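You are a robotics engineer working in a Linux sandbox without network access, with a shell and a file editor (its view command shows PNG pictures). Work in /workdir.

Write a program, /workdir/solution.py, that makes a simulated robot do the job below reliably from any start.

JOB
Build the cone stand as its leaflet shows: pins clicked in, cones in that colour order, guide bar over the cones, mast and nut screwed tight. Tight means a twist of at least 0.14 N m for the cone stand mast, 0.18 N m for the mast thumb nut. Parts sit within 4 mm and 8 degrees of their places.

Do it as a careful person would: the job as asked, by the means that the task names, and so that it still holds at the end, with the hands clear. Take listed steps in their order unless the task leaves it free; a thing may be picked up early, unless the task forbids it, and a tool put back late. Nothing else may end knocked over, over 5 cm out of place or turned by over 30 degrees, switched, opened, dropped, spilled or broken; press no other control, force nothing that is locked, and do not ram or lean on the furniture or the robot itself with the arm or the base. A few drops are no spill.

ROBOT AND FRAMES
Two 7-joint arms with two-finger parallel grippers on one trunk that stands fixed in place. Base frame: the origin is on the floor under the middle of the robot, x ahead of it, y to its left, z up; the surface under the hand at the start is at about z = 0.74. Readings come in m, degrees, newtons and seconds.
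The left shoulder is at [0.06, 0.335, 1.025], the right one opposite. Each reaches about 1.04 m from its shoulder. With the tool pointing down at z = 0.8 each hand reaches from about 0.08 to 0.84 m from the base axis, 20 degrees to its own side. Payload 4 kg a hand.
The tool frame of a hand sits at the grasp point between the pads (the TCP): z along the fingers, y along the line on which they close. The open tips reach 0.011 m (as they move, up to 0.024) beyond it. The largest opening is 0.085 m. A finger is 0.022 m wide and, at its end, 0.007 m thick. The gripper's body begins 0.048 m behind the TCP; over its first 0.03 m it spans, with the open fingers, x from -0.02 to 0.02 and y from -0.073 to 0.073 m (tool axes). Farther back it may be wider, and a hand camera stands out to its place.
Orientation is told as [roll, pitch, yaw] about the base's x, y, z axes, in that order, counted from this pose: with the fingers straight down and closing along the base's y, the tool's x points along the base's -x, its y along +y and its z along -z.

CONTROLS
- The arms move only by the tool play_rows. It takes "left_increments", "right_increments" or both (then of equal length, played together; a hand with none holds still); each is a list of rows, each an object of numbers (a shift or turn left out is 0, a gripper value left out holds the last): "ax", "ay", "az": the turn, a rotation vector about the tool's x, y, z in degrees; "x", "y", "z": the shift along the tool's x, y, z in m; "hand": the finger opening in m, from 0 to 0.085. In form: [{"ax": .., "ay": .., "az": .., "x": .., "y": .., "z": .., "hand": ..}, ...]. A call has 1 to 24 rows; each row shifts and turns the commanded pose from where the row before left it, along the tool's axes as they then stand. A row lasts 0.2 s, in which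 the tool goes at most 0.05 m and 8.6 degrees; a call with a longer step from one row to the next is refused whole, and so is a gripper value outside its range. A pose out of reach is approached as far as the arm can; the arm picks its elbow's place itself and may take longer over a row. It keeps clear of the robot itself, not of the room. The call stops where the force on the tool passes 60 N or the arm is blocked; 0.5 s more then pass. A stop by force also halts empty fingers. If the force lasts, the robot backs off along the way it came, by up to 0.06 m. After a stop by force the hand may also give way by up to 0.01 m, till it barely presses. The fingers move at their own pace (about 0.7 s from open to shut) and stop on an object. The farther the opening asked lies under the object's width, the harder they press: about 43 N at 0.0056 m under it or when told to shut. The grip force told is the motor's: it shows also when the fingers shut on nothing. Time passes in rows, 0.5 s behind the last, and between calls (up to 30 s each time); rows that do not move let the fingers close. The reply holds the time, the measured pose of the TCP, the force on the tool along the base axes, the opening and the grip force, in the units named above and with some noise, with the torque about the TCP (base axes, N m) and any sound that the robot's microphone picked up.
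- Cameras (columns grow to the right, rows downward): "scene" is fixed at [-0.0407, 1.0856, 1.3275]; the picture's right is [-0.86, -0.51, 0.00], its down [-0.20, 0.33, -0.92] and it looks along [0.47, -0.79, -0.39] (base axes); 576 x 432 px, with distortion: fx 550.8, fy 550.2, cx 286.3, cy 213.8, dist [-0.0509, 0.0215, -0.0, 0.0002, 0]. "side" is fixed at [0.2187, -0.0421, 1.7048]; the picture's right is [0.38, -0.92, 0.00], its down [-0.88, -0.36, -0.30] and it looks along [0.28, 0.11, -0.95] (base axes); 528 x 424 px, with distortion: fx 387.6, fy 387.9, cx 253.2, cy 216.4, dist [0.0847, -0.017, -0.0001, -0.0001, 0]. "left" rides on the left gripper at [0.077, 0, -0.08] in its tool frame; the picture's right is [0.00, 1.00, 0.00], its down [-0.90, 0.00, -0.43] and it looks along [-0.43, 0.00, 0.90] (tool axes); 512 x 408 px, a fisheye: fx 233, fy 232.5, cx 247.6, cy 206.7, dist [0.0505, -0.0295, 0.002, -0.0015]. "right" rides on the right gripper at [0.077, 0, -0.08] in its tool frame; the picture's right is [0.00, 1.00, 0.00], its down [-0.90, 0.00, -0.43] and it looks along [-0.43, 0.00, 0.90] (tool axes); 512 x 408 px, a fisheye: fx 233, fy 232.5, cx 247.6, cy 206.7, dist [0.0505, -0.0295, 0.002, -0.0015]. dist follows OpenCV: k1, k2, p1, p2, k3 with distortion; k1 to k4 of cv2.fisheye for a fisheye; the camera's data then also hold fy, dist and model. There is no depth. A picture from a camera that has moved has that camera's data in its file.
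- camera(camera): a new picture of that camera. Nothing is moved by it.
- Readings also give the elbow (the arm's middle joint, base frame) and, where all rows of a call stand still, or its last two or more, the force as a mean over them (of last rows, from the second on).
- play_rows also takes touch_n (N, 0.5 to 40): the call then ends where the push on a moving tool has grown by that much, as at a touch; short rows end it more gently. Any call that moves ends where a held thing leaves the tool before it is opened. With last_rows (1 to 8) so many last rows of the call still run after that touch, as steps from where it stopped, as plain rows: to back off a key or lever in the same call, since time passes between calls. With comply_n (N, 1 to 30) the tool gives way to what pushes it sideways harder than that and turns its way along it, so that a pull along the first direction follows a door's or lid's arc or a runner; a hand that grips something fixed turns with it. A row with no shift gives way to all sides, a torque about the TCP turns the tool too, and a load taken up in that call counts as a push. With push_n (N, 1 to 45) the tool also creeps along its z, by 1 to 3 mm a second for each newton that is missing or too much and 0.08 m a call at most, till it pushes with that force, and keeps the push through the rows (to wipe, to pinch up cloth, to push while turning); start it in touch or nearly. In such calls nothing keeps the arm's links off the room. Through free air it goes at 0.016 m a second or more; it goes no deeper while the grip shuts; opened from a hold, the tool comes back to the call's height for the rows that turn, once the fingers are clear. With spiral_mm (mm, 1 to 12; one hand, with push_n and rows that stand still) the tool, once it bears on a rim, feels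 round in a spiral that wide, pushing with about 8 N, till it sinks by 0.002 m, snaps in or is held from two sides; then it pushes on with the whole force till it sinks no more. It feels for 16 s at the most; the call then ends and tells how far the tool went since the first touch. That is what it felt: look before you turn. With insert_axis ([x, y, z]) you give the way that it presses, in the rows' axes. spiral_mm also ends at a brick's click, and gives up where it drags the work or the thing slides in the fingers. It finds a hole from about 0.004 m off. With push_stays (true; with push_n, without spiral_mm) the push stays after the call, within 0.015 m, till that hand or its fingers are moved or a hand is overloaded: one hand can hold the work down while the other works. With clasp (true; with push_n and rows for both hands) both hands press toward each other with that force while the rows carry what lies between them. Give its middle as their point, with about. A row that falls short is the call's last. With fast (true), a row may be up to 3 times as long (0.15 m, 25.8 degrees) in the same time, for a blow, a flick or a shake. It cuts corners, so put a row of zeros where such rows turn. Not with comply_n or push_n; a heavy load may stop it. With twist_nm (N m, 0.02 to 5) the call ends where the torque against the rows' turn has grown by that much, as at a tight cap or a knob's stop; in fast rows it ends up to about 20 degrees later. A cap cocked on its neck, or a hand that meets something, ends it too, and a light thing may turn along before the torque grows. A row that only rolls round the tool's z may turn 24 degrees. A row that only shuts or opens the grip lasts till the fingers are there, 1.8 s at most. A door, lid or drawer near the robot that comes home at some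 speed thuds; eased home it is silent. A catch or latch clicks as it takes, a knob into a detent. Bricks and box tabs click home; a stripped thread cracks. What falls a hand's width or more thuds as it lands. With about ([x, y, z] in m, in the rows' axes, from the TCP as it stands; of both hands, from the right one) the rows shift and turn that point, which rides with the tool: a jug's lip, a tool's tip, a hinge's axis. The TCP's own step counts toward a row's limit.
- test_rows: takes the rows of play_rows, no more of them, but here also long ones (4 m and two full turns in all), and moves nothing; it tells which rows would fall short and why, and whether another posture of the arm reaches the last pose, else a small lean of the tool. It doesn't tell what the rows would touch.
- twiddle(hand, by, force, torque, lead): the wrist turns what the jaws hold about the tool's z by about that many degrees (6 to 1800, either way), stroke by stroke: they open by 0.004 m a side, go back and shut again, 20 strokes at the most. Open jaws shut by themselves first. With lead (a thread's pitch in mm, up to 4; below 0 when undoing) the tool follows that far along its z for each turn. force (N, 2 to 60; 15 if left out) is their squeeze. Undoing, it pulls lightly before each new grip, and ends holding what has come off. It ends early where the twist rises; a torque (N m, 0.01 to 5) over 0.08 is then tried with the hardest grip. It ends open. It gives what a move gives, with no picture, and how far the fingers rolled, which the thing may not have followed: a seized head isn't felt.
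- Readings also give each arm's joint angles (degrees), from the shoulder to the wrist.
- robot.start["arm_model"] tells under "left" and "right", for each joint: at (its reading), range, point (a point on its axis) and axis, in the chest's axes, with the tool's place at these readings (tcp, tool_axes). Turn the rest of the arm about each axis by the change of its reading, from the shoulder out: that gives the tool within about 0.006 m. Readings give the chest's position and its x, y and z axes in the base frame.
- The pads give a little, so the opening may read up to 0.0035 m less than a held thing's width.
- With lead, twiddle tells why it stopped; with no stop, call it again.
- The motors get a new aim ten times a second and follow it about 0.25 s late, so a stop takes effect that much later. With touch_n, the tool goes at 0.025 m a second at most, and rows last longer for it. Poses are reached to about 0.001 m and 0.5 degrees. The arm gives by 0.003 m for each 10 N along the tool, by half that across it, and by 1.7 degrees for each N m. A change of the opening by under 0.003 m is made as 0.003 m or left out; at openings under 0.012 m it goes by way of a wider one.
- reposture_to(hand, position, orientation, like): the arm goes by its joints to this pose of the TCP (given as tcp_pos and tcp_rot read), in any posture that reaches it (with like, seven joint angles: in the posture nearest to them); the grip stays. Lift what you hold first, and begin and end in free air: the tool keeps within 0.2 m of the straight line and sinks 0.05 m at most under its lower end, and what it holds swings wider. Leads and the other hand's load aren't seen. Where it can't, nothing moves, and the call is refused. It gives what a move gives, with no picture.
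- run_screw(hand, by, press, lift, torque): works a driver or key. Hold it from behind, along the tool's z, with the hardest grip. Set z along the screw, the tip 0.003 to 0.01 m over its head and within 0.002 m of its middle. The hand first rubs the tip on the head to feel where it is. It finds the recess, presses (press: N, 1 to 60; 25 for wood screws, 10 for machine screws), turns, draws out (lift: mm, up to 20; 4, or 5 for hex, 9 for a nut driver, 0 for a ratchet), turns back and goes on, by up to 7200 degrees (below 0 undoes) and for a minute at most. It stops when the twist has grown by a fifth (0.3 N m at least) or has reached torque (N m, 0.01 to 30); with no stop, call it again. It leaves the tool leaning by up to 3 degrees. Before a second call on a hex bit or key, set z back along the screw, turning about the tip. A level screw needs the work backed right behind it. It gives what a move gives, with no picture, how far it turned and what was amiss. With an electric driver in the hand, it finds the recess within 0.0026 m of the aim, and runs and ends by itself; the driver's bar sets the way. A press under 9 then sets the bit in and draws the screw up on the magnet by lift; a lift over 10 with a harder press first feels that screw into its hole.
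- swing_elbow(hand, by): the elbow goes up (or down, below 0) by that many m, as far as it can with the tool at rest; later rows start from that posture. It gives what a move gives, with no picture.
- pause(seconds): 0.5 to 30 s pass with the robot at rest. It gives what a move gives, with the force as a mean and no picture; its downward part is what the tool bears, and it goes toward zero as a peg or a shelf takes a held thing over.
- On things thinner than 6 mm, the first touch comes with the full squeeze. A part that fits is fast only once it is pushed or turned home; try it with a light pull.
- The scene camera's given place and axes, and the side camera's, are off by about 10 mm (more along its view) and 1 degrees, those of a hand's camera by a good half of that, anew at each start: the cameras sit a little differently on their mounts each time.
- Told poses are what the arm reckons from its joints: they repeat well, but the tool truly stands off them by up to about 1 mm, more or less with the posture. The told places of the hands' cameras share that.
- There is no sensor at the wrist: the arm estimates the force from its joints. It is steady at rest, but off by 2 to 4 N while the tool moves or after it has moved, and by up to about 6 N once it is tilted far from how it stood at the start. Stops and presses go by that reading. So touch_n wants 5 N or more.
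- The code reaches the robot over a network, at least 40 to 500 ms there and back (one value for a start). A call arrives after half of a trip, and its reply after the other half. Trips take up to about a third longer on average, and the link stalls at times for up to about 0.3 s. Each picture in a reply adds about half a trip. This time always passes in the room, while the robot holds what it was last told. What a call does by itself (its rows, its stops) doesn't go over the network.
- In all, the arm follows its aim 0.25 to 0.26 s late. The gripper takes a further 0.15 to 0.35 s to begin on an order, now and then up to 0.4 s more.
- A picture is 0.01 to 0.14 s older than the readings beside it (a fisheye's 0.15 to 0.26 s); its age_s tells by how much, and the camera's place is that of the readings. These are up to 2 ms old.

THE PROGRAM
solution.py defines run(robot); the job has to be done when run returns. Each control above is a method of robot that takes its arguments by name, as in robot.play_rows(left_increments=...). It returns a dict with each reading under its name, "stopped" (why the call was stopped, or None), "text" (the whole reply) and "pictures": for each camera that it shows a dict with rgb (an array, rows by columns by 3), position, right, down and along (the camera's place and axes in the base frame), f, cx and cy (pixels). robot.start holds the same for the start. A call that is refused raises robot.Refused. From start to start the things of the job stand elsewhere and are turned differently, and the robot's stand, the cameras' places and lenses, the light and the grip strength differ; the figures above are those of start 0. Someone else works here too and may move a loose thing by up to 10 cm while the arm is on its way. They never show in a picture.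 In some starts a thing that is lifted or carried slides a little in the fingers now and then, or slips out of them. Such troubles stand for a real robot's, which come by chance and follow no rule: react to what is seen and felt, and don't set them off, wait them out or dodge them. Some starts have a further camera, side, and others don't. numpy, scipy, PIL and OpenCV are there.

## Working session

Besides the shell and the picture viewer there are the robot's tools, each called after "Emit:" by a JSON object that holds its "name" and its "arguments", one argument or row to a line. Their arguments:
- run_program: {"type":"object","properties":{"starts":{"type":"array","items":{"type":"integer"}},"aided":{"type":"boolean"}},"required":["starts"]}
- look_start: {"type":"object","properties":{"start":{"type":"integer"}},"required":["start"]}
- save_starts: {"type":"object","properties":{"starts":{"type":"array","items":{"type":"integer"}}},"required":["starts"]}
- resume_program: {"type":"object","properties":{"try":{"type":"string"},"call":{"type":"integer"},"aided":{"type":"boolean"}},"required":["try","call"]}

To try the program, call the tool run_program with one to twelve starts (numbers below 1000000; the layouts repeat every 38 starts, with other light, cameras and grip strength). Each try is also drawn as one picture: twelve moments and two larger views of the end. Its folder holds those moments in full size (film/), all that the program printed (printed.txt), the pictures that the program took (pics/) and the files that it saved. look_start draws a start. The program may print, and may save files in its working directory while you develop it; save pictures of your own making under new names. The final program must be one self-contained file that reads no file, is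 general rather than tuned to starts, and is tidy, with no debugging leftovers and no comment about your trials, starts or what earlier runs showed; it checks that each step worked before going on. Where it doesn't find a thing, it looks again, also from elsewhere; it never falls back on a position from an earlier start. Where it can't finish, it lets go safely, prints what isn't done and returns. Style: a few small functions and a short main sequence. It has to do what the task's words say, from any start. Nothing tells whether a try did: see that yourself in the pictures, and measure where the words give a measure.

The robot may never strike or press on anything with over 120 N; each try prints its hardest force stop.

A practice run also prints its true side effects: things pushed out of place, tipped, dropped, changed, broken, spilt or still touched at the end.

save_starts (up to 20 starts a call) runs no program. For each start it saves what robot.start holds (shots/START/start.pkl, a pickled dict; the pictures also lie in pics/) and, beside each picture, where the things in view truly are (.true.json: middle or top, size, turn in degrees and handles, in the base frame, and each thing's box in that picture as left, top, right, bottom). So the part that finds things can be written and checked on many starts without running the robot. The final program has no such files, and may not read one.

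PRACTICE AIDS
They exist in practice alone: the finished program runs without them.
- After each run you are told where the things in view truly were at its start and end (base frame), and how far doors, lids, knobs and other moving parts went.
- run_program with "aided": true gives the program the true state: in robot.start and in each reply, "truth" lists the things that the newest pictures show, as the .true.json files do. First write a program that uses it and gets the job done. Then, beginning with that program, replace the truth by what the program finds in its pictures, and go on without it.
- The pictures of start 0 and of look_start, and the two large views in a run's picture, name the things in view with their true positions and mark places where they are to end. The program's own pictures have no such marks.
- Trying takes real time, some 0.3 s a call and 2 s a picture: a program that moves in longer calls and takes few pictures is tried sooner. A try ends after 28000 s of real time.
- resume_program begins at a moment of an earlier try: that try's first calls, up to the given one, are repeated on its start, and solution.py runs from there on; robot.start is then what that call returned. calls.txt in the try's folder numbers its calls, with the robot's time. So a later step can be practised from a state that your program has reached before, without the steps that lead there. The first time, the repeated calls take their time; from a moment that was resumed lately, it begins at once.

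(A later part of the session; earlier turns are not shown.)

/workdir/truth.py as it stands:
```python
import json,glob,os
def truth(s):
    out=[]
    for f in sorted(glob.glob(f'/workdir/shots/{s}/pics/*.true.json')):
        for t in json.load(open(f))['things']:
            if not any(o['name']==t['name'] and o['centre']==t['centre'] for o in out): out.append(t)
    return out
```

```bash
cd /workdir; ls runs | tail -30; cat dev/sum.sh; for d in runs/03[1-4]*; do echo == $d; grep -E "plan pin|click|seated pin|fitted pin|peck [0-9]+ |fitted holder" $d/log.txt | grep -vE "peck [0-9]?[1-9] " | cut -c1-230 | head -24; done
```

```text
025_start28
026_start28
027_start11
027_start28
028_start28
029_start38
029_start46
029_start49
029_start54
029_start66
029_start71
030_start38
031_start38
032_start38
032_start49
032_start66
032_start71
033_start38
033_start49
034_start38
034_start66
034_start71
034_start77
034_start78
034_start79
035_start82
035_start83
035_start84
035_start85
035_start86
# sum.sh RUNPREFIX : short summary of logs
for d in /workdir/runs/$1*; do echo "== $(basename $d) $(tail -1 $d/calls.txt | cut -d' ' -f1-3) pecks=$(grep -c '] peck' $d/log.txt) spirals=$(grep -c '] spiral' $d/log.txt) untw=$(grep -c UNTWIST $d/log.txt) $(tail -n2 $d/printed.txt | cut -c1-200)"; grep -E 'SETBACK|HELD UP|relay|fallen|opening' $d/log.txt | sed -E 's/ \[\[.*//; s/np.float64//g; s/([0-9]\.[0-9]{2})[0-9]{4,}/\1/g' | cut -c1-170 | head -${2:-12}; done
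== runs/031_start38
== runs/032_start38
== runs/032_start49
[406] plan pin 0.4 left 0.043 0 20.0 [16.4, 46.3, 23.2, 47.1, -20.1, 71.4, 11.1]
[435] click True [-0.027  0.213 -4.   ] [-3.5  0.1 10.6]
[454] v32 seated pin: hand [-0.1 -0.5 -2.1] tilt 1 yaw 254 w 0.0116
[458] v33 fitted pin base(0.729,0.221,0.74 y-82 t0) pin(0.698,0.287,0.747 y-86 t1)
[458] plan pin 2.0 left 0.047 25 10.0 [14.2, 55.9, 26.7, 54.4, -22.7, 74.4, -11.8]
[486] click True [-0.108 -0.196 -3.8  ] [-3.1  1.6 11.1]
[506] v39 seated pin: hand [ 0.5 -0.5 -6.9] tilt 1 yaw 262 w 0.012
[511] v40 fitted pin base(0.729,0.221,0.74 y-82 t0) pin(0.707,0.218,0.747 y-38 t0)
[511] plan pin 0.9 left 0.045 15 20.0 [42.2, 60.6, 51.1, 62.0, -20.8, 63.3, -65.6]
[542] click True [-0.199 -0.041 -5.707] [-4.5 10.6 21.9]
[578] v46 seated pin: hand [-0.4 -0.4 -4.6] tilt 2 yaw 255 w 0.0116
[585] v47 fitted pin base(0.729,0.221,0.74 y-82 t0) pin(0.717,0.148,0.746 y-74 t1)
[614] peck 0 0.2 [0.4 0.7 0.6]
[628] v54 fitted holder base(0.729,0.221,0.74 y-82 t0) holder(0.697,0.287,0.756 y58 t0) pin(0.698,0.287,0.747 y-86 t0)
[662] peck 0 0.7 [-1.5 -0.6  1.4]
[676] v61 fitted holder base(0.729,0.221,0.74 y-82 t0) holder(0.707,0.218,0.756 y-2 t0) pin(0.707,0.218,0.747 y-38 t1)
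[706] peck 0 -0.1 [-1.1  0.   1.3]
[718] v68 fitted holder base(0.729,0.221,0.74 y-82 t0) holder(0.717,0.148,0.756 y45 t0) pin(0.717,0.148,0.746 y-74 t1)
[746] peck 0 0.3 [-0.1 -1.1  1.6]
[793] peck 0 -0.2 [-0.2  0.6  1.1]
[806] plan pink 0.7 left 0.101 15 20.0 [-12.3, 14.4, 21.9, 80.1, -5.2, 86.3, 33.8]
[842] peck 0 0.5 [0.3 0.3 2.2]
[849] v88 seated pink: hand [ -0.2   0.5 -53.1] tilt 0 yaw 72 w 0.0207
[854] v89 fitted pink base(0.729,0.221,0.74 y-82 t0) holder(0.717,0.148,0.756 y45 t0) cone(0.718,0.149,0.761 y92 t0) pin(0.717,0.148,0.746 y-74 t1)
== runs/032_start66
[313] plan pin 1.8 right 0.047 25 -10.0 [-48.1, 17.3, -27.7, 77.6, 7.8, 86.8, 21.2]
[341] plan pin 1.9 left 0.045 15 0.0 [-4.9, 15.7, 33.1, 79.6, -8.8, 87.4, 37.3]
[355] plan pin 2.2 right 0.045 15 10.0 [-45.6, 16.2, -24.4, 78.1, 7.0, 86.8, 21.7]
[369] plan pin 2.3 left 0.047 25 20.0 [-5.2, 15.9, 32.9, 80.1, -8.9, 86.6, 37.8]
[383] plan pin 3.2 right 0.047 35 -10.0 [-44.7, 16.1, -21.8, 78.5, 5.6, 86.3, 23.4]
== runs/032_start71
[248] plan pin 0.4 right 0.043 0 0.0 [11.5, 37.4, -41.1, 69.0, 23.8, 82.0, -19.5]
[267] click True [ 0.279  0.121 -5.9  ] [-1.9 -4.2 18.5]
[279] v32 seated pin: hand [ 0.2  0.3 -2. ] tilt 0 yaw 79 w 0.0116
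[282] v33 fitted pin base(0.543,-0.044,0.74 y92 t0) pin(0.568,-0.113,0.746 y79 t0)
[282] plan pin 2.2 right 0.047 25 10.0 [6.8, 47.3, -31.2, 77.6, 25.6, 62.8, -41.9]
[305] click True [ 0.164 -0.055 -6.374] [-2.9 -3.4 22.3]
[318] v39 seated pin: hand [ 0.2 -0.4 -6.6] tilt 0 yaw 73 w 0.012
[321] v40 fitted pin base(0.543,-0.044,0.74 y92 t0) pin(0.565,-0.043,0.746 y-167 t0)
[321] plan pin 0.3 left 0.043 0 -60.0 [-11.2, 15.3, 24.1, 79.3, -6.4, 86.9, 35.1]
[350] click True [ 0.53  -1.143 -7.698] [-2.2  1.6 22. ]
[365] v46 seated pin: hand [ 0.1 -0.1 -2.6] tilt 2 yaw 145 w 0.012
[368] v47 fitted pin base(0.543,-0.044,0.74 y92 t0) pin(0.563,0.026,0.746 y85 t2)
[389] peck 0 -0.2 [0.  0.  0.6]
[399] v54 fitted holder base(0.543,-0.044,0.74 y92 t0) holder(0.567,-0.113,0.756 y-53 t0) pin(0.567,-0.113,0.746 y79 t0)
[420] peck 0 -0.0 [-0.6  1.7  0.6]
[428] v61 fitted holder base(0.543,-0.044,0.74 y92 t0) holder(0.565,-0.044,0.756 y-143 t0) pin(0.565,-0.044,0.746 y-167 t0)
[447] peck 0 -0.2 [1.2 0.7 0.1]
[456] v68 fitted holder base(0.543,-0.044,0.74 y92 t0) holder(0.562,0.026,0.756 y92 t0) pin(0.562,0.026,0.746 y85 t1)
[475] peck 0 0.4 [1.6 0.3 0.3]
== runs/033_start38
== runs/033_start49
[469] plan pin 0.4 left 0.043 0 10.0 [8.7, 45.6, 0.4, 46.7, 0.4, 69.7, -3.4]
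[497] click True [-0.1  0.  -5. ] [-3.5  0.9  9.8]
[520] v32 seated pin: off [1.2 0.2 0.5] tilt 1 w 0.012
[526] v33 fitted pin base(0.729,0.221,0.74 y-82 t0) pin(0.697,0.287,0.746 y-78 t1)
[526] plan pin 2.0 left 0.047 25 10.0 [6.2, 53.6, 5.3, 56.4, -4.1, 69.5, -21.7]
[554] click True [ 0.094 -0.218 -3.809] [-1.9  0.8 15.1]
[590] v39 seated pin: off [ 0.5 -0.1  0.9] tilt 1 w 0.0116
[596] v40 fitted pin base(0.729,0.221,0.74 y-82 t0) pin(0.707,0.217,0.746 y-29 t1)
[596] plan pin 0.9 left 0.045 15 20.0 [34.6, 59.9, 33.4, 53.8, -3.2, 69.9, -86.6]
[623] click True [ 0.706  0.22  -7.172] [-5.1  2.7 21. ]
[646] v46 seated pin: off [ 0.6 -0.1  0.7] tilt 2 w 0.0116
[651] v47 fitted pin base(0.729,0.221,0.74 y-82 t0) pin(0.718,0.149,0.746 y-76 t2)
[679] peck 0 0.3 [0.1 1.2 0.9]
[692] v54 fitted holder base(0.729,0.221,0.74 y-82 t0) holder(0.698,0.286,0.756 y59 t0) pin(0.698,0.287,0.746 y-78 t1)
[719] peck 0 0.3 [0.3 0.6 2.7]
[732] v61 fitted holder base(0.729,0.221,0.74 y-82 t0) holder(0.708,0.217,0.756 y-2 t0) pin(0.707,0.218,0.746 y-29 t1)
[762] peck 0 0.1 [-1.  -0.8  2.6]
[775] v68 fitted holder base(0.729,0.221,0.74 y-82 t0) holder(0.717,0.148,0.756 y45 t0) pin(0.717,0.148,0.746 y-76 t1)
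[803] peck 0 -0.1 [0.8 2.1 2.2]
[853] peck 0 -0.1 [-1.3  1.3  0.7]
[867] plan pink 0.8 left 0.101 15 10.0 [-27.5, 14.8, 1.0, 78.7, -0.2, 86.6, 28.2]
[902] peck 0 0.5 [0.4 0.6 2.2]
[910] v88 seated pink: off [-0.6 -0.4 -0.5] tilt 0 w 0.0217
[915] v89 fitted pink base(0.729,0.221,0.74 y-82 t0) holder(0.717,0.148,0.756 y45 t0) cone(0.717,0.148,0.761 y92 t0) pin(0.717,0.148,0.746 y-76 t1)
== runs/034_start38
[271] plan pin 0.4 left 0.043 0 0.0 [27.3, 43.1, 36.0, 54.4, -23.6, 88.6, 11.2]
[292] click True [ 1.077 -0.085 -5.703] [-3.8 -6.1 26.7]
[325] v32 seated pin: off [ 1.2 -0.3  2.1] tilt 7 w 0.0117
[330] v33 fitted pin base(0.64,0.242,0.74 y173 t0) pin(0.715,0.257,0.746 y-79 t5)
[330] plan pin 2.0 left 0.047 25 20.0 [17.1, 59.9, 32.4, 47.5, -28.3, 78.9, 7.5]
[352] click True [ 0.102 -0.098 -6.1  ] [-7.1  1.  19.1]
[365] v39 seated pin: off [ 0.1 -0.   0.6] tilt 0 w 0.0117
[368] v40 fitted pin base(0.64,0.242,0.74 y173 t0) pin(0.642,0.264,0.746 y-145 t0)
[368] plan pin 0.6 left 0.043 0 20.0 [-12.6, 38.1, -15.2, 97.5, -16.0, 27.1, 54.7]
[391] click True [-0.2  0.  -5.6] [-6.3  4.8 18.5]
[407] v46 seated pin: off [-0.  -0.6  0.8] tilt 0 w 0.0117
[411] v47 fitted pin base(0.64,0.242,0.74 y173 t0) pin(0.573,0.272,0.746 y-87 t0)
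[432] peck 0 70.0 [-2.7  0.6 -0.3]
[467] v54 fitted holder base(0.64,0.242,0.74 y173 t0) holder(0.712,0.256,0.756 y31 t0) pin(0.712,0.256,0.746 y-79 t1)
[492] peck 0 -0.2 [-0.3  1.8  0.6]
[501] v61 fitted holder base(0.64,0.242,0.74 y173 t0) holder(0.642,0.264,0.756 y-128 t0) pin(0.642,0.264,0.746 y-145 t0)
[521] peck 0 0.2 [-1.  -0.9  1.2]
[530] v68 fitted holder base(0.64,0.242,0.74 y173 t0) holder(0.572,0.272,0.756 y-122 t0) pin(0.572,0.272,0.746 y-87 t0)
[550] peck 0 0.4 [-1.9  2.4  0.6]
[581] peck 0 -0.1 [-1.4  1.5  1.3]
[590] plan pink 0.0 left 0.099 0 -10.0 [10.8, 38.7, 17.9, 83.5, -28.6, 53.4, 68.5]
[610] peck 0 -0.1 [-1.3  0.9  1.2]
[618] v88 seated pink: off [ 0.4 -0.   0.1] tilt 0 w 0.0216
[621] v89 fitted pink base(0.64,0.242,0.74 y173 t0) holder(0.572,0.272,0.756 y-122 t0) cone(0.572,0.272,0.761 y-35 t0) pin(0.573,0.272,0.746 y-87 t0)
== runs/034_start66
== runs/034_start71
[269] plan pin 0.3 right 0.043 0 0.0 [10.9, 37.7, -42.2, 68.9, 24.4, 82.2, -19.8]
[288] click True [ 0.663  0.059 -6.8  ] [-3.2 -4.5 16.6]
[301] v32 seated pin: off [-0.4  0.7  0.3] tilt 1 w 0.012
[304] v33 fitted pin base(0.543,-0.045,0.74 y92 t0) pin(0.569,-0.114,0.746 y82 t1)
[304] plan pin 2.2 right 0.047 25 10.0 [6.1, 47.0, -31.9, 78.6, 26.2, 61.5, -41.9]
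[326] click True [ 0.073  0.328 -6.482] [-2.1 -3.6 20.7]
[340] v39 seated pin: off [-0.6  0.3  0.8] tilt 0 w 0.012
[343] v40 fitted pin base(0.543,-0.045,0.74 y92 t0) pin(0.565,-0.044,0.746 y-167 t0)
[343] plan pin 0.2 left 0.043 0 -60.0 [-36.1, 15.2, -10.7, 78.6, 3.0, 86.4, 25.7]
[374] click True [ 0.512 -0.753 -8.099] [-0.7 -1.6 20.9]
[391] v46 seated pin: off [ 0.5 -0.3  1.6] tilt 3 w 0.012
[394] v47 fitted pin base(0.543,-0.045,0.74 y92 t0) pin(0.563,0.025,0.746 y83 t3)
[412] peck 0 0.2 [ 0.5 -0.1  1. ]
[421] v54 fitted holder base(0.543,-0.045,0.74 y92 t0) holder(0.568,-0.114,0.756 y-51 t0) pin(0.568,-0.114,0.746 y82 t0)
[441] peck 0 -0.3 [1.1 1.3 0.8]
[451] v61 fitted holder base(0.543,-0.045,0.74 y92 t0) holder(0.565,-0.044,0.756 y-133 t0) pin(0.565,-0.044,0.746 y-167 t0)
[484] peck 0 69.9 [-0.4  1.7  0.4]
[484] peck 10 68.6 [0.4 0.9 0.3]
[484] peck 20 69.8 [0.3 0.  1.1]
[595] peck 0 69.8 [-0.3  1.1  1.4]
[595] peck 10 70.0 [1.2 1.4 1.2]
[595] peck 20 70.2 [1.1 1.5 1. ]
[595] peck 30 68.5 [1.2 0.8 0.7]
[744] peck 0 57.6 [ 1.7  1.5 -0.5]
== runs/034_start77
[294] plan pin 0.2 left 0.043 0 0.0 [19.9, 53.5, 21.3, 29.3, -17.3, 98.5, 10.6]
[415] plan pin 0.7 left 0.045 15 20.0 [-35.7, 15.2, -10.4, 78.3, 3.0, 86.7, 25.6]
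[454] click True [ 0.326 -0.013 -4.294] [-0.3 -2.6 16.4]
[485] v51 seated pin: off [0.1 0.6 0.6] tilt 4 w 0.0116
[491] v52 fitted pin base(0.651,0.171,0.74 y-102 t0) pin(0.64,0.244,0.746 y-85 t4)
[491] plan pin 1.6 left 0.047 25 20.0 [5.7, 40.0, -12.1, 88.4, 24.8, 42.1, -50.5]
[517] click True [ 0.299  0.192 -6.173] [-6.8  4.4 21.8]
[536] v58 seated pin: off [ 0.9 -0.2  0.6] tilt 0 w 0.0116
[540] v59 fitted pin base(0.651,0.171,0.74 y-102 t0) pin(0.629,0.176,0.746 y-55 t0)
[540] plan pin 0.4 left 0.043 0 -110.0 [32.3, 44.2, 6.5, 82.5, 26.5, 50.9, -94.1]
[566] click True [ 0.   0.  -5.7] [-5.2  0.3 21.6]
[585] v65 seated pin: off [-0.9  0.8  0.8] tilt 1 w 0.0116
[589] v66 fitted pin base(0.651,0.171,0.74 y-102 t0) pin(0.615,0.107,0.746 y-86 t0)
[618] peck 0 69.9 [ 0.8 -2.2  0.4]
[634] v73 fitted holder base(0.651,0.171,0.74 y-102 t0) holder(0.643,0.244,0.756 y-176 t0) pin(0.644,0.244,0.746 y-85 t1)
[662] peck 0 0.1 [-0.5 -1.2  1.8]
[673] v80 fitted holder base(0.651,0.171,0.74 y-102 t0) holder(0.629,0.176,0.756 y51 t0) pin(0.629,0.176,0.746 y-55 t1)
[710] peck 0 -0.1 [ 0.8 -1.   1.2]
[720] v87 fitted holder base(0.651,0.171,0.74 y-102 t0) holder(0.615,0.107,0.756 y172 t0) pin(0.615,0.107,0.746 y-86 t1)
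[755] peck 0 0.2 [-0.7 -0.7  0.5]
[801] peck 0 -0.2 [-1.2 -1.6  1.3]
[813] plan pink 0.4 left 0.099 0 -100.0 [-6.0, 41.7, -26.1, 81.3, 7.4, 49.5, 43.6]
[835] peck 0 -0.2 [ 0.2 -0.7  2.8]
[842] v107 seated pink: off [-1.4  0.5 -0. ] tilt 0 w 0.0216
== runs/034_start78
[330] plan pin 0.3 left 0.043 0 0.0 [6.4, 41.7, 9.5, 54.4, -7.2, 66.2, 1.6]
[350] click True [ 0.847  0.395 -4.6  ] [-3.5  2.6 13.8]
[365] v32 seated pin: off [1.1 0.4 1.1] tilt 3 w 0.0115
[368] v33 fitted pin base(0.714,0.298,0.74 y-82 t0) pin(0.684,0.365,0.746 y-82 t3)
[368] plan pin 2.1 left 0.047 25 10.0 [2.1, 52.2, 12.6, 59.7, -10.8, 69.2, -10.8]
[390] click True [ 0.451 -0.158 -5.874] [-6.5  0.8 20. ]
[405] v39 seated pin: off [1.3 0.6 0.9] tilt 1 w 0.012
[409] v40 fitted pin base(0.714,0.298,0.74 y-82 t0) pin(0.692,0.295,0.746 y-40 t1)
[409] plan pin 0.6 left 0.043 0 -90.0 [34.3, 56.4, 42.1, 66.6, -11.1, 60.7, -74.0]
[432] click True [-0.021  0.158 -5.3  ] [-2.1  2.3 12.5]
[445] v46 seated pin: off [-0.7 -0.2  0.7] tilt 1 w 0.012
[448] v47 fitted pin base(0.714,0.298,0.74 y-82 t0) pin(0.701,0.225,0.746 y-99 t1)
[473] peck 0 0.0 [0.4 1.  0.7]
[482] v54 fitted holder base(0.714,0.298,0.74 y-82 t0) holder(0.683,0.364,0.756 y-84 t0) pin(0.683,0.364,0.746 y-82 t1)
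[507] peck 0 -0.1 [ 2.1 -0.6 -0.2]
[517] v61 fitted holder base(0.714,0.298,0.74 y-82 t0) holder(0.692,0.295,0.756 y-110 t0) pin(0.692,0.295,0.746 y-40 t1)
[538] peck 0 -0.0 [-0.2 -0.4  3.2]
[549] v68 fitted holder base(0.714,0.298,0.74 y-82 t0) holder(0.702,0.225,0.756 y28 t0) pin(0.702,0.225,0.746 y-99 t1)
[571] peck 0 0.4 [1.4 0.2 3. ]
[607] peck 0 0.0 [ 2.9 -0.5  0.4]
[616] plan pink 0.6 left 0.101 15 20.0 [-11.8, 44.6, -18.9, 73.0, 4.5, 52.2, 37.5]
[637] peck 0 0.0 [ 3.3 -1.6  0.7]
[644] v88 seated pink: off [ 0.5  0.2 -0. ] tilt 0 w 0.0221
[647] v89 fitted pink base(0.714,0.298,0.74 y-82 t0) holder(0.701,0.225,0.756 y28 t0) cone(0.703,0.225,0.761 y105 t0) pin(0.702,0.225,0.746 y-99 t1)
== runs/034_start79
[301] plan pin 0.5 left 0.043 0 10.0 [31.6, 44.1, 38.2, 53.1, -25.8, 89.7, 18.0]
[326] click True [-0.074  0.261 -4.7  ] [ 0.7  1.3 21.4]
[359] v32 seated pin: off [ 0.6 -0.4  0.4] tilt 4 w 0.0116
[365] v33 fitted pin base(0.6,0.137,0.74 y-49 t0) pin(0.536,0.173,0.746 y-39 t4)
[365] plan pin 1.7 right 0.047 25 -20.0 [-47.8, 16.8, -27.1, 77.6, 7.6, 87.2, 21.4]
[394] click True [-0.052  0.364 -5.773] [-4.4 -6.9 15.7]
[414] v39 seated pin: off [-0.2  0.4  0.5] tilt 1 w 0.0119
[418] v40 fitted pin base(0.6,0.137,0.74 y-49 t0) pin(0.583,0.122,0.746 y-90 t0)
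[418] plan pin 0.8 right 0.045 15 60.0 [46.7, 56.7, -11.8, 56.0, 37.5, 65.3, -88.2]
[442] click True [-0.02   0.224 -4.084] [-4.2 -5.4  9.9]
[460] v46 seated pin: off [1.3 0.2 0.7] tilt 1 w 0.0119
[465] v47 fitted pin base(0.6,0.137,0.74 y-49 t0) pin(0.629,0.07,0.747 y-89 t1)
[660] peck 0 0.2 [ 2.7 -1.7  0.2]
[671] v74 fitted holder base(0.6,0.137,0.74 y-49 t0) holder(0.537,0.175,0.756 y-41 t0) pin(0.537,0.175,0.746 y-39 t0)
[704] peck 0 0.4 [-0.2 -3.3  0.1]
[716] v81 fitted holder base(0.6,0.137,0.74 y-49 t0) holder(0.583,0.123,0.756 y2 t0) pin(0.583,0.123,0.746 y-90 t1)
[1235] peck 0 -0.3 [ 3.6 -0.7  1.8]
[1247] v140 fitted holder base(0.6,0.137,0.74 y-49 t0) holder(0.629,0.07,0.756 y-67 t0) pin(0.629,0.07,0.747 y-89 t1)
[1279] peck 0 -0.2 [ 1.9 -0.8 -0.3]
[1315] peck 0 -0.3 [ 1.9 -0.2 -1.5]
[1327] plan pink 0.7 right 0.101 15 50.0 [17.3, 62.2, -54.0, 51.8, 37.5, 70.2, 34.7]
[1442] plan pink 0.7 left 0.101 15 -50.0 [-43.0, 15.7, -19.7, 78.5, 5.2, 86.6, 23.3]
[1480] peck 0 0.0 [1.7 2.6 0.4]
[1489] v179 seated pink: off [-0.6  0.2  0.1] tilt 0 w 0.0221
```

```bash
cd /workdir; grep -nE "plan pin|rim|touch|spiral|click|seated pin|gripped pin|lifted pin|confirm base pin|see base" runs/034_start38/log.txt | sed -n 1,60p | cut -c1-200; for s in 77 78 79; do grep -E "plan pin|rim|touch|spiral|click|seated pin|confirm base pin|see base" runs/034_start$s/log.txt | grep -A8 "plan pin" | head -22 | cut -c1-200; done; head -5 runs/034_start38/calls.txt
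```

```text
28:[137]    see base True 95 0.91 [ 0.571  0.977 -0.     0.107  0.   ] [-0.0, 1.0, 0.4]
30:[137] rim -0.1
31:[137] touch 7 [-0.416 -0.179 -4.76 ]
36:[156]    see base True 115 0.98 [-0.599 -1.16   0.    -0.323 -0.   ] [-0.6, -0.2, 0.1]
48:[271] plan pin 0.4 left 0.043 0 0.0 [27.3, 43.1, 36.0, 54.4, -23.6, 88.6, 11.2]
53:[284] v29 gripped pin: off [ 1.  -0.4  0.5] tilt 0 w 0.012
54:[287] v30 lifted pin: off [ 0.1 -0.1  0. ] tilt 1 w 0.012
55:[292] v31 confirm base pin: off [0.5 0.1 0.5] tilt 0 w 0.012
56:[292]    see base True 60 0.84 [-2.153  0.459  0.     0.076 -0.   ] [-2.8, 0.3, 0.2]
58:[292] rim -0.1
59:[292] touch 7 [-0.429  0.402  0.2  ]
60:[292] touch 10 [-0.329  0.301  0.1  ]
61:[292] spiral [ 3.752  2.071 -5.693] None
62:[292] click True [ 1.077 -0.085 -5.703] [-3.8 -6.1 26.7]
63:[325] v32 seated pin: off [ 1.2 -0.3  2.1] tilt 7 w 0.0117
65:[330] plan pin 2.0 left 0.047 25 20.0 [17.1, 59.9, 32.4, 47.5, -28.3, 78.9, 7.5]
70:[344] v36 gripped pin: off [ 0.7 -0.5  0.5] tilt 0 w 0.0117
71:[347] v37 lifted pin: off [ 0.1 -0.7  0.2] tilt 0 w 0.0117
72:[352] v38 confirm base pin: off [ 0.9 -0.   0. ] tilt 0 w 0.0117
73:[352]    see base True 82 0.93 [ 0.901  0.309 -0.     0.053  0.   ] [-1.9, 0.6, 0.2]
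75:[352] rim 0.3
76:[352] touch 7 [ 1.092  0.346 -4.3  ]
77:[352] click True [ 0.102 -0.098 -6.1  ] [-7.1  1.  19.1]
78:[365] v39 seated pin: off [ 0.1 -0.   0.6] tilt 0 w 0.0117
80:[368] plan pin 0.6 left 0.043 0 20.0 [-12.6, 38.1, -15.2, 97.5, -16.0, 27.1, 54.7]
85:[384] v43 gripped pin: off [-0.5  0.   0.5] tilt 0 w 0.012
86:[387] v44 lifted pin: off [ 0.2 -0.2  0.4] tilt 1 w 0.012
87:[391] v45 confirm base pin: off [-0.2 -0.2  0.3] tilt 0 w 0.0117
88:[391]    see base True 82 0.97 [ 0.883 -0.455 -0.    -0.03   0.   ] [-1.0, 0.1, 0.2]
90:[391] rim -0.1
91:[391] touch 7 [ 0.233  0.481 -0.6  ]
92:[391] touch 10 [ 0.842  0.824 -4.6  ]
93:[391] click True [-0.2  0.  -5.6] [-6.3  4.8 18.5]
94:[407] v46 seated pin: off [-0.  -0.6  0.8] tilt 0 w 0.0117
104:[432]    see base True 86 0.82 [-0.545  0.312 -0.    -0.038 -0.   ] [-1.5, 0.4, 0.2]
125:[492]    see base True 84 0.95 [-0.153  0.166 -0.     0.119  0.   ] [-1.7, 0.6, 0.3]
138:[521]    see base True 96 0.97 [ 0.702 -0.387 -0.    -0.2    0.   ] [-1.0, 0.2, 0.1]
151:[550]    see base True 59 0.92 [ 0.644  0.285 -0.     0.142 -0.   ] [-0.3, 0.5, 0.2]
164:[581]    see base True 79 0.83 [-0.277 -0.125 -0.     0.245 -0.   ] [-0.6, 0.4, 0.5]
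169:[590] plan pink 0.0 left 0.099 0 -10.0 [10.8, 38.7, 17.9, 83.5, -28.6, 53.4, 68.5]
174:[604] v85 gripped pink: off [ 0.4  0.  -0. ] tilt 0 w 0.0216
175:[606] v86 lifted pink: off [-0.3 -0.4  0.4] tilt 0 w 0.0216
176:[610] v87 confirm base pink: off [0.1 0.2 0.3] tilt 0 w 0.0216
177:[610]    see base True 96 0.91 [ 0.2   -0.137 -0.    -0.418  0.   ] [-0.4, 0.2, 0.1]
180:[618] v88 seated pink: off [ 0.4 -0.   0.1] tilt 0 w 0.0216
190:[645]    see base True 75 0.92 [ 0.135  0.979 -0.     0.003  0.   ] [-0.3, 1.2, 0.1]
203:[674]    see base True 89 0.9 [-0.171 -0.803 -0.     0.67   0.   ] [-0.4, 0.4, 0.7]
205:[674] rim 0.2
212:[692]    see base True 84 0.89 [-0.544 -0.618  0.    -0.525  0.   ] [-1.0, -0.2, 0.2]
227:[822]    see base True 86 0.86 [-0.312  0.238  0.     0.05   0.   ] [-1.3, 0.0, 0.3]
[294] plan pin 0.2 left 0.043 0 0.0 [19.9, 53.5, 21.3, 29.3, -17.3, 98.5, 10.6]
[415] plan pin 0.7 left 0.045 15 20.0 [-35.7, 15.2, -10.4, 78.3, 3.0, 86.7, 25.6]
[454] v50 confirm base pin: off [1.2 0.5 1.2] tilt 0 w 0.0116
[454]    see base True 70 0.96 [ 0.029 -0.263 -0.    -0.01  -0.   ] [-0.6, -0.8, 0.3]
[454] rim -0.2
[454] touch 7 [ 0.018 -0.827 -0.2  ]
[454] touch 10 [-0.214 -0.353 -0.195]
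[454] spiral [-3.845  0.193 -5.573] None
[454] click True [ 0.326 -0.013 -4.294] [-0.3 -2.6 16.4]
[485] v51 seated pin: off [0.1 0.6 0.6] tilt 4 w 0.0116
[491] plan pin 1.6 left 0.047 25 20.0 [5.7, 40.0, -12.1, 88.4, 24.8, 42.1, -50.5]
[517] v57 confirm base pin: off [ 1.5 -0.   0.3] tilt 0 w 0.0116
[517]    see base True 84 0.93 [-0.402 -0.719 -0.     0.137 -0.   ] [-1.0, -1.5, 0.4]
[517] rim 0.0
[517] touch 7 [-0.993  1.339 -4.   ]
[517] click True [ 0.299  0.192 -6.173] [-6.8  4.4 21.8]
[536] v58 seated pin: off [ 0.9 -0.2  0.6] tilt 0 w 0.0116
[540] plan pin 0.4 left 0.043 0 -110.0 [32.3, 44.2, 6.5, 82.5, 26.5, 50.9, -94.1]
[566] v64 confirm base pin: off [-0.8  0.4  0.9] tilt 0 w 0.0116
[566]    see base True 61 0.87 [-0.366  0.657 -0.    -0.232 -0.   ] [-1.4, -0.9, 0.2]
[566] rim 0.0
[566] touch 7 [-0.664  0.844 -1.901]
[330] plan pin 0.3 left 0.043 0 0.0 [6.4, 41.7, 9.5, 54.4, -7.2, 66.2, 1.6]
[350] v31 confirm base pin: off [ 0.8 -0.   0.3] tilt 0 w 0.0115
[350]    see base True 106 0.97 [ 0.273  0.028 -0.     0.258 -0.   ] [-0.0, -0.9, -0.2]
[350] rim -0.3
[350] touch 7 [-0.976  0.185 -0.9  ]
[350] touch 10 [-0.976  0.185 -4.7  ]
[350] click True [ 0.847  0.395 -4.6  ] [-3.5  2.6 13.8]
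[365] v32 seated pin: off [1.1 0.4 1.1] tilt 3 w 0.0115
[368] plan pin 2.1 left 0.047 25 10.0 [2.1, 52.2, 12.6, 59.7, -10.8, 69.2, -10.8]
[390] v38 confirm base pin: off [ 0.9 -0.1  0.2] tilt 0 w 0.012
[390]    see base True 83 0.93 [-0.406 -1.362 -0.    -0.07  -0.   ] [-0.4, -2.3, -0.3]
[390] rim -0.3
[390] touch 7 [-0.759  0.856 -4.326]
[390] click True [ 0.451 -0.158 -5.874] [-6.5  0.8 20. ]
[405] v39 seated pin: off [1.3 0.6 0.9] tilt 1 w 0.012
[409] plan pin 0.6 left 0.043 0 -90.0 [34.3, 56.4, 42.1, 66.6, -11.1, 60.7, -74.0]
[432] v45 confirm base pin: off [-1.1 -0.7  0.2] tilt 0 w 0.012
[432]    see base True 60 0.89 [-0.123  0.697 -0.     0.072 -0.   ] [-0.6, -1.6, -0.2]
[432] rim -0.3
[432] touch 7 [-0.603 -0.101 -4.6  ]
[432] click True [-0.021  0.158 -5.3  ] [-2.1  2.3 12.5]
[445] v46 seated pin: off [-0.7 -0.2  0.7] tilt 1 w 0.012
[301] plan pin 0.5 left 0.043 0 10.0 [31.6, 44.1, 38.2, 53.1, -25.8, 89.7, 18.0]
[326] v31 confirm base pin: off [1.1 0.4 0.5] tilt 0 w 0.0116
[326]    see base True 106 0.99 [-0.282  0.134 -0.     0.063 -0.   ] [-0.5, -0.1, -0.0]
[326] rim -0.1
[326] touch 7 [ 0.021 -0.174 -0.3  ]
[326] touch 10 [ 0.155 -0.973 -0.2  ]
[326] spiral [-1.866 -3.309 -5.1  ] None
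[326] click True [-0.074  0.261 -4.7  ] [ 0.7  1.3 21.4]
[359] v32 seated pin: off [ 0.6 -0.4  0.4] tilt 4 w 0.0116
[365] plan pin 1.7 right 0.047 25 -20.0 [-47.8, 16.8, -27.1, 77.6, 7.6, 87.2, 21.4]
[394] v38 confirm base pin: off [-0.2  0.1  0.4] tilt 0 w 0.0119
[394]    see base True 82 0.99 [-0.428 -0.227 -0.    -0.075 -0.   ] [-1.0, -0.4, -0.1]
[394] rim -0.1
[394] touch 7 [ 0.126 -0.481 -4.209]
[394] click True [-0.052  0.364 -5.773] [-4.4 -6.9 15.7]
[414] v39 seated pin: off [-0.2  0.4  0.5] tilt 1 w 0.0119
[418] plan pin 0.8 right 0.045 15 60.0 [46.7, 56.7, -11.8, 56.0, 37.5, 65.3, -88.2]
[442] v45 confirm base pin: off [ 0.8 -0.2  0.9] tilt 0 w 0.0119
[442]    see base True 91 0.93 [ 0.873 -0.51  -0.    -0.105  0.   ] [-0.1, -0.9, -0.2]
[442] rim -0.1
[442] touch 7 [-0.87  -0.311 -0.784]
[442] touch 10 [-0.836 -0.543 -5.   ]
1 1.3 s play_rows
2 3.2 s play_rows
3 8.6 s play_rows
4 15.4 s reposture_to
5 16.6 s play_rows
```

```bash
cd /workdir; cat dev/vl.py dev/m5.py dev/x_drops.py dev/ed.py dev/show.py; cat dev/plantest.py
```

```text
import sys,glob,time,pickle; sys.path.insert(0,'/workdir'); sys.path.insert(0,'/workdir/dev')
import numpy as np
exec(''.join(open(f'/workdir/src/{n}.py').read() for n in ('10_head','20_things','30_hand','40_eyes','45_scene','50_plan')))
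exec(open('/workdir/src/90_dev.py').read()); note=print
from cam import save,load
np.set_printoptions(suppress=True,precision=3,linewidth=200)
class H: pass
def mkview(v,mounts):
    h=H(); h.name=v['hand']; h.mount=mounts[int(h.name=='right')]; h.opening=v['w']; h.axes=v['axes']; h.pose=np.r_[v['tcp']+PAD*v['axes'][:,2],0,0]
    w=View(h,v['pic']); w.v=v; return w
def loadrun(run,labels=('survey','calibrate')):
    out=[]
    for f in sorted(glob.glob(f'/workdir/runs/{run}/v*.pkl')):
        v=load(f); v['n']=int(f[-7:-4])
        if labels and v['label'] not in labels: break
        out.append(v)
    return out
def truths(vs):
    T=[]
    for v in vs:
        for t in v['truth']:
            if t['name'] in NAMES:
                k,p=true_pose(t)
                if not any(a==k and np.linalg.norm(q[:2]-p[:2])<0.02 for a,q in T): T.append((k,p))
    return T
def err(th,T):
    k='cone' if th.kind in COLOURS else 'leaflet' if th.kind=='print' else th.kind
    c=[p for a,p in T if a==k]
    if not c: return np.full(3,np.nan)
    p=min(c,key=lambda p:np.linalg.norm(p[:2]-th.pose[:2]))
    return np.r_[(th.pose[:2]-p[:2])*1000,(th.pose[3]-p[3]+90)%180-90 if k in('base','block','bar','leaflet') else 0]
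def overlay(view,things,subjects=None,reach=2,sc=2,crop=None):
    im=cv2.resize((255*(view.picture['rgb']/255.)**.75).astype(np.uint8),None,fx=sc,fy=sc,interpolation=cv2.INTER_CUBIC)
    cover=view.cover(things); b=cv2.resize(view.blind(),None,fx=sc,fy=sc); im[b>0]=im[b>0]//2+np.array([0,0,60],np.uint8)
    for i,t in enumerate(things):
        if t.kind not in TINTS or (subjects and t not in subjects): continue
        P,N,S=edges(view,cover,t,i+1,reach)
        for px,s in zip(view.pixels(view.seen(t.world(P))),S):
            u,r=np.round((px+.5)*sc-.5).astype(int)
            if 0<=u<im.shape[1] and 0<=r<im.shape[0]: im[r,u]=(0,255,0) if s>.5 else (255,0,255)
    if crop is not None:
        u,r=((view.pixels(view.seen(crop[0]))+.5)*sc).astype(int); h=crop[1]; im=np.pad(im,((h,h),(h,h),(0,0)))[max(r,0):max(r,0)+2*h,max(u,0):max(u,0)+2*h]; im=cv2.resize(im,(2*h,2*h))
    return im
DEV=True
def restore(v):
    """Scene as believed at recorded view v."""
    hs=[H(),H()]
    for h,m in zip(hs,v['mounts']): h.mount=m.copy()
    S=Scene(None,hs)
    for t,(k,p,seat),lost in zip(S.things,v['things'],v['lost']):
        t.pose=p.copy(); t.lost=lost; t.home=p.copy()
        if not seat: t.seat=None
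        elif seat=='base': t.seat=(S.base,tuple(np.r_[S.base.local(p[:3]),-90]))
    return S
def recorded(run,label,first=0,count=10):
    out=[]
    for f in sorted(glob.glob(f'/workdir/runs/{run}/v*.pkl'))[first:]:
        v=load(f); v['n']=int(f[-7:-4])
        if v['label']==label: out.append(v)
        elif out: break
        if len(out)==count: break
    return out
from vl import *
import vl
for run in ['033_start49','034_start38','034_start66','034_start71','034_start77','034_start78','034_start79','035_start82','035_start84']:
    vs=recorded(run,'survey'); last=load(f'/workdir/runs/{run}/v018.pkl'); S=restore(last); V=[mkview(v,S.mounts) for v in vs]; S.settle()
    T=[t for t in S.things if t.seat]; c,s=adjust(T,V,S.known(),(3,2)); S.settle()
    # empty seats: shift along the block by 22 mm
    for t in T: t.pose[:3]+=axes(S.block.pose[3])@[-.022,0,0]
    c2,s2=adjust(T,V,S.known(),(3,2)); print(run,c,s.round(2),s2.round(2),end=' ')
    for f in sorted(glob.glob(f'/workdir/runs/{run}/v*.pkl')):
        v=load(f)
        if v['label']!='fitted pin': continue
        S=restore(v); w=mkview(v,S.mounts); pin=min((t for t in S.things if t.kind=='pin'),key=lambda t:np.linalg.norm(t.pose[:2]-v['pose'][:2]))
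        tip=Thing('tip',pin.pose); c,s=adjust([tip],[w],S.known(but=pin),(12,6,3,2))
        tr=min((t for t in v['truth'] if 'spool' in t['name']),key=lambda t:np.linalg.norm(t['centre'][:2]-pin.pose[:2]))
        print('|',c,s.round(2),((tip.pose-pin.pose)[:2]*1e3).round(1),((tr['centre'][:2]-pin.pose[:2])*1e3).round(1),tr['tilt'],end='')
    print()

def drop_in_carry(job, hand, goal, rise, rnd):
    headings, costs = rate_headings(hand, Thing(hand.held.kind, goal), hand.hold, rise, job.scene.known(but=hand.held))
    pose = hand_pose(goal, hand.hold, headings[np.argmin(costs + abs(headings - hand.pose[3]) / 200)]) + UP * rise
    poses = job.way(hand, pose); plain = hand.play
    def play(rows, **o):
        k = rnd.integers(0, len(rows)); rows[k]["hand"] = float(hand.hold.width + 0.02)
        t = hand.let_go(); t.lost = True; note("DROP", t.kind, k, len(rows))
        return plain(rows, **o)
    hand.play = play
    try: hand.move(*poses)
    finally: del hand.play

def run(robot):
    job = Job(robot); job.prepare(); base = job.scene.base
    rnd = np.random.default_rng(int(robot.start["left_tcp_pos"][0] * 1e4))
    todo = [("mast", MAST_HOLE, 0.011, 0.005), ("pin", PIN_HOLES[rnd.integers(3)], 0.0125, 0.0035), ("holder", PIN_HOLES[rnd.integers(3)], 0.016, 0.07),
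            (COLOURS[rnd.integers(3)], PIN_HOLES[rnd.integers(3)], 0.021, 0.065), ("bar", MAST_HOLE, 0.206, 0.026), ("nut", MAST_HOLE, 0.224, 0.008)]
    before = {}
    for kind, hole, z, rim in todo:
        try:
            goal = base.place(*hole, z, -90)
            hand = job.fetch(job.scene.next_part(kind), goal, rim + 0.014)
            drop_in_carry(job, hand, goal, rim + 0.014, rnd)
            hand.move(hand.pose + UP * 0.03)
        except Setback as s:
            note("SETBACK", kind, s)
            for hand in job.hands:
                if hand.held: hand.let_go().lost = True
                hand.grip(0.05); hand.move(hand.pose + UP * 0.1)
    truth = []
    for hand in sorted(job.hands, key=lambda hand: -np.linalg.norm(hand.pose[:3] - hand.rest[:3])):
        for pose in SURVEY:
            job.travel(hand, pose * [1, hand.side, 1, hand.side, 1]); job.scene.look(hand, "resurvey")
            truth += [t for t in _D.truth if not any(t["name"] == u["name"] and np.linalg.norm(np.subtract(t["centre"], u["centre"])) < 0.01 for u in truth)]
    for t in truth:
        k = NAMES[t["name"]]
        if k in ("base", "block", "leaflet") or any(_k(th) == k and np.linalg.norm(th.world(np.array([.0288 * (k == "bar"), 0, th.height / 2])) - t["centre"]) < 0.008 for th in job.scene.known()): continue
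        note("FELL", k, t["centre"], t["tilt"], t["yaw"], "v", _D.n, "base", base.local(np.array(t["centre"])))
        if t["centre"][2] > 0.7:
            try: job.look_round(Thing("nut", (*t["centre"], 0, 0)))
            except Setback as s: note("SETBACK", s)
def sub(f,a,b):
    f='/workdir/src/'+f+'.py'; s=open(f).read(); assert s.count(a)==1,(f,a,s.count(a)); open(f,'w').write(s.replace(a,b))
def between(f,a,z,b):
    """replace from the start of a up to (not including) z"""
    f='/workdir/src/'+f+'.py'; s=open(f).read(); assert s.count(a)==1,(f,a,s.count(a)); i=s.index(a); j=s.index(z,i) if z else len(s); open(f,'w').write(s[:i]+b+s[j:])
import sys; sys.path.insert(0,'/workdir/dev')
from cam import *
import glob
# show.py cols scale RUN:n,n,n RUN:n ...   (RUN = e.g. 019_start0)
cols=int(sys.argv[1]); sc=float(sys.argv[2]); ims=[]
for spec in sys.argv[3:]:
    run,ns=spec.split(':')
    for n in ns.split(','):
        v=load(f'/workdir/runs/{run}/'+(f'v{int(n):03d}' if n.isdigit() else n)+'.pkl'); im=v['pic']['rgb']
        im=cv2.resize(im,None,fx=sc,fy=sc,interpolation=cv2.INTER_CUBIC)
        im=(255*(im/255.)**0.75).astype(np.uint8)
        cv2.putText(im,f"{run.split('start')[1]}:{n} {v.get('label','')}",(3,14),0,0.5,(255,255,0),1); ims.append(im)
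while len(ims)%cols: ims.append(ims[0]*0)
save('/workdir/tmp/a.png',np.vstack([np.hstack(ims[i:i+cols]) for i in range(0,len(ims),cols)]))
import sys; sys.path.insert(0,'/workdir/dev')
from lay import *
for s in map(int,sys.argv[1:]):
    r=R(); r.start=pickle.load(open(f'/workdir/shots/{s}/start.pkl','rb'))
    hands=[Hand(r,'left'),Hand(r,'right')]
    T=layout(s); [setattr(t,'home',t.pose.copy()) for t in T]; base=[t for t in T if t.kind=='base'][0]; out=[]; t0=time.time()
    seq=[('mast',MAST_HOLE,.011,.005)]+[('pin',h,.01,.006) for h in PIN_HOLES]+[('holder',h,.016,.07) for h in PIN_HOLES]+[(c,h,.02,.066) for c,h in zip(COLOURS,PIN_HOLES)]+[('bar',MAST_HOLE,.206,.026),('nut',MAST_HOLE,.224,.008)]
    for k,h,z,rim in seq:
        c=[t for t in T if t.kind==k and not t.seat]
        if not c: out.append(k+'?'); continue
        th=min(c,key=lambda t:np.linalg.norm(t.pose[:2]-base.pose[:2]*[0.6,1])); goal=base.place(*h,z,-90)
        p=plan_transfer(hands,th,goal,rim+0.014,T); tag=''
        if p[0]>12 and k not in('mast','pin'):
            c,spot,f=plan_relay(hands,th,goal,rim+.014,T); tag=f'R{c:.0f}_'
        out.append(k[0]+':'+tag+('INF' if p[0]==np.inf else f'{p[1].name[0]}{p[2].lean}/{p[0]:.0f}'))
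        th.pose=goal; th.seat=True
        if k in('mast','nut'):
            j=Job.__new__(Job); j.hands=hands; j.scene=R(); j.scene.known=lambda but=None:[t for t in T if t is not but]
            try: hand,hold,a,b=j.plan_strokes(th,*(COLLAR if k=='mast' else (.025,.0015))); out.append(f'[{hold.lean}:{a-b:.0f}]')
            except Setback: out.append('[NO]')
    print(s,' '.join(out),f'{time.time()-t0:.0f}s',flush=True)
```

```bash
cd /workdir; grep -l "left the tool\|slipped" runs/*/log.txt runs/*/printed.txt runs/*/calls.txt 2>/dev/null; grep -H "slipped" runs/*/log.txt runs/*/printed.txt 2>/dev/null| cut -c1-160; ls runs | wc -l; nproc; free -g | head -2; du -sh runs
```

```text
runs/019_start0/log.txt
runs/032_start66/log.txt
runs/032_start71/log.txt
runs/034_start66/log.txt
runs/013_start10/printed.txt
runs/019_start0/printed.txt
runs/019_start0/log.txt:[346] SETBACK the part slipped out of the fingers
runs/032_start66/log.txt:[336] SETBACK the pin slipped out of the fingers [[-4.9, 15.7, 33.1, 79.6, -8.8, 87.4, 37.3], [23.2, 40.1, -19.2, 79.6, 38.7, 47.6, -62
runs/032_start71/log.txt:[498] SETBACK the teal slipped out of the fingers [[-5.2, 43.1, -36.8, 71.5, 9.8, 74.4, 95.4], [-28.7, 14.8, -0.3, 78.8, 0.3, 86.6, 28.
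runs/034_start66/log.txt:[127] SETBACK the mast slipped out of the fingers [[-27.0, 14.1, 2.1, 79.5, -0.6, 86.1, 28.6], [26.7, 63.6, -43.7, 66.7, 87.9, 59.2, 87
runs/019_start0/printed.txt:the part slipped out of the fingers
59
2
               total        used        free      shared  buff/cache   available
Mem:               3           0           3           0           0           3
2.9G	runs
```

```bash
cd /workdir; grep -h "FELL" runs/035*/log.txt | cut -c1-170; cat dev/lay.py; cat dev/m2.py dev/fell.py
```

```text
[293] FELL cone [0.699, 0.177, 0.776] 96 23.0 v 52 base [0.04  0.027 0.036]
[336] FELL holder [0.785, 0.072, 0.758] 110 69.0 v 60 base [ 0.001 -0.103  0.018]
[379] FELL bar [0.525, 0.169, 0.746] 0 111.0 v 68 base [-0.065  0.166  0.006]
[421] FELL mast [0.604, 0.029, 0.76] 97 -13.0 v 76 base [-0.136  0.023  0.02 ]
[467] FELL pin [0.744, 0.021, 0.746] 90 136.0 v 84 base [-0.064 -0.098  0.006]
[512] FELL nut [0.491, 0.007, 0.747] 180 -32.0 v 92 base [-0.218  0.104  0.007]
[313] FELL holder [0.519, -0.18, 0.762] 0 -33.0 v 50 base [-0.101 -0.345  0.022]
[348] FELL cone [0.379, -0.018, 0.76] 96 39.0 v 58 base [-0.228 -0.172  0.02 ]
[408] FELL bar [0.365, 0.147, 0.746] 0 103.0 v 66 base [-0.229 -0.007  0.006]
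[452] FELL mast [0.504, 0.09, 0.76] 97 -52.0 v 74 base [-0.095 -0.075  0.02 ]
[499] FELL pin [0.67, 0.067, 0.746] 90 175.0 v 82 base [ 0.069 -0.111  0.006]
[543] FELL nut [0.38, -0.114, 0.747] 0 -172.0 v 90 base [-0.234 -0.268  0.007]
[285] FELL holder [0.495, 0.199, 0.758] 110 -93.0 v 52 base [ 0.105 -0.142  0.018]
[339] FELL cone [0.536, 0.166, 0.76] 96 -34.0 v 60 base [ 0.137 -0.1    0.02 ]
[384] FELL bar [0.628, 0.291, 0.762] 0 -119.0 v 68 base [ 0.01  -0.012  0.022]
[431] FELL mast [0.775, 0.332, 0.751] 91 -14.0 v 76 base [-0.035  0.134  0.011]
[481] FELL pin [0.458, 0.222, 0.746] 90 -177.0 v 84 base [ 0.083 -0.18   0.006]
[532] FELL nut [0.66, 0.351, 0.763] 0 165.0 v 92 base [-0.051  0.019  0.023]
[319] FELL holder [0.622, 0.262, 0.774] 110 -115.0 v 52 base [-0.02   0.041  0.034]
[371] FELL cone [0.476, 0.133, 0.76] 96 109.0 v 60 base [ 0.04  -0.144  0.02 ]
[432] FELL bar [0.47, 0.239, 0.752] 11 -165.0 v 68 base [-0.059 -0.108  0.012]
[484] FELL mast [0.606, 0.188, 0.763] 88 -137.0 v 76 base [ 0.042 -0.003  0.023]
[530] FELL pin [0.611, 0.096, 0.746] 90 73.0 v 84 base [ 0.128 -0.035  0.006]
[581] FELL nut [0.569, 0.095, 0.752] 47 161.0 v 92 base [ 0.112 -0.074  0.012]
[302] FELL holder [0.237, 0.056, 0.762] 0 -124.0 v 50 base [ 0.077 -0.421  0.022]
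[357] FELL cone [0.496, 0.172, 0.76] 96 27.0 v 58 base [-0.005 -0.15   0.02 ]
[403] FELL bar [0.598, 0.222, 0.762] 1 -50.0 v 66 base [-0.042 -0.042  0.022]
[455] FELL mast [0.497, 0.035, 0.77] 80 48.0 v 74 base [ 0.131 -0.166  0.03 ]
[504] FELL pin [0.587, 0.109, 0.746] 90 9.0 v 82 base [ 0.069 -0.067  0.006]
[550] FELL pin [0.439, -0.004, 0.762] 116 120.0 v 90 base [ 0.162 -0.228  0.022]
import sys,time,pickle; sys.path.insert(0,'/workdir')
from solution import *
from truth import truth
class R: pass
def layout(s):
    T=[Thing(k if k!='cone' else 'teal',p) for k,p in (true_pose(t) for t in truth(s) if t['name'] in NAMES)]
    for t,c in zip([t for t in T if t.kind=='teal'],COLOURS): t.kind=c
    m=[t for t in T if t.kind=='mast'][0]
    if not any(t.kind=='block' for t in T):
        b=Thing('block',m.pose*[1,1,0,1,1]+[0,0,.74,90,0]); b.pose=b.place(-0.07,0); T.append(b)
    if not any(t.kind=='leaflet' for t in T):
        import glob
        for f in glob.glob('/workdir/runs/*/v00[2-7].pkl'):
            if int(f.split('_start')[1].split('/')[0])%38==s%38:
                c=[t for t in pickle.load(open(f,'rb')).get('truth',[]) if t['name']=='cone stand leaflet']
                if c: T.append(Thing(*true_pose(c[0]))); break
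    if not any(t.kind=='leaflet' for t in T):
        base=[t for t in T if t.kind=='base'][0]
        x=max(m.pose[0]+0.025,max(base.place(a*.1,b*.055)[0] for a in(-1,1) for b in(-1,1)))+0.02
        T.append(Thing('leaflet',[x,m.pose[1]+0.1,.74,0,0]))
    return T
from fell import *
import vl
log=[]
for run in sys.argv[1:]:
    lab,first=('resurvey',0) if run.startswith('035') else ('survey',int(run.split(':')[1])); run=run.split(':')[0]
    vs=recorded(run,lab,first); S=restore(vs[0]); V=[mkview(v,S.mounts) for v in vs]; vl.note=lambda *a:log.append(a); log.clear()
    vl._D.truth=[t for v in vs for t in v['truth'] if t['name'] in NAMES]
    lost=[t for t in S.things if t.lost]; t0=time.time()
    print('==',run,'missing',[t.kind for t in S.take_stock(V)],round(time.time()-t0),'s')
    for th in S.loose():
        L=[a for a in log if 'cand' in a[0] and a[1]==th.kind]
        if not L or (th not in lost and (th.kind=='holder' or 0)): continue
        print('  ',th.kind,' '.join(f"{'F' if a[2] else 'U'}{a[3]:.2f}/{a[4]:.2f}{'*' if a[5] is th.pose else ''}" for a in L if a[4]>.35 or a[5] is th.pose),vl.error(th),round(th.pose[4]),end=' ')
        n=[n for d,k,c,t,y,n in cases(run) if k==vl._k(th) and np.linalg.norm(th.world(UP[:3]*th.height/2)-c)<.05]
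        if th.fallen:
            S.measure_fallen(th,V+([mkview(v,S.mounts) for v in recorded(run,'calibrate',n[0],8)] if n else [])); print('->',log[-1][2].round(2),vl.error(th)[1],th.pose[3:].round(),end='')
        print()
from vl import *
import re
def cases(pat='035*'):
    for d in sorted(glob.glob('/workdir/runs/'+pat)):
        for l in open(d+'/log.txt'):
            m=re.search(r'FELL (\w+) \[(.*?)\] (\d+) (\S+) v (\d+)',l)
            if m: yield d,m[1],np.array(eval(m[2])),int(m[3]),float(m[4]),int(m[5])
if __name__=='__main__':
    ims=[]
    for d,k,c,t,y,n in cases():
        best=None
        for i in range(n,n+8):
            try: v=load(f'{d}/v{i:03d}.pkl')
            except: break
            w=mkview(v,v['mounts']); px=w.pixels(w.seen(c)); s=np.hypot(*(px-(250,150)))
            if best is None or s<best[0]: best=s,w,px
        _,w,px=best; h=110 if k=='mast' else 70
        im=np.pad((255*(w.picture['rgb']/255.)**.75).astype(np.uint8),((h,h),(h,h),(0,0))); u,r=px.astype(int); im=cv2.resize(im[r:r+2*h,u:u+2*h],(220,220),interpolation=cv2.INTER_CUBIC)
        cv2.putText(im,f'{d[-2:]} {k} t{t}',(3,14),0,0.5,(255,255,0),1); ims.append((k,im))
    ims=[i for k,i in sorted(ims,key=lambda a:a[0])]
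    while len(ims)%6: ims.append(ims[0]*0)
    save('/workdir/tmp/a.png',np.vstack([np.hstack(ims[i:i+6]) for i in range(0,len(ims),6)]))
```

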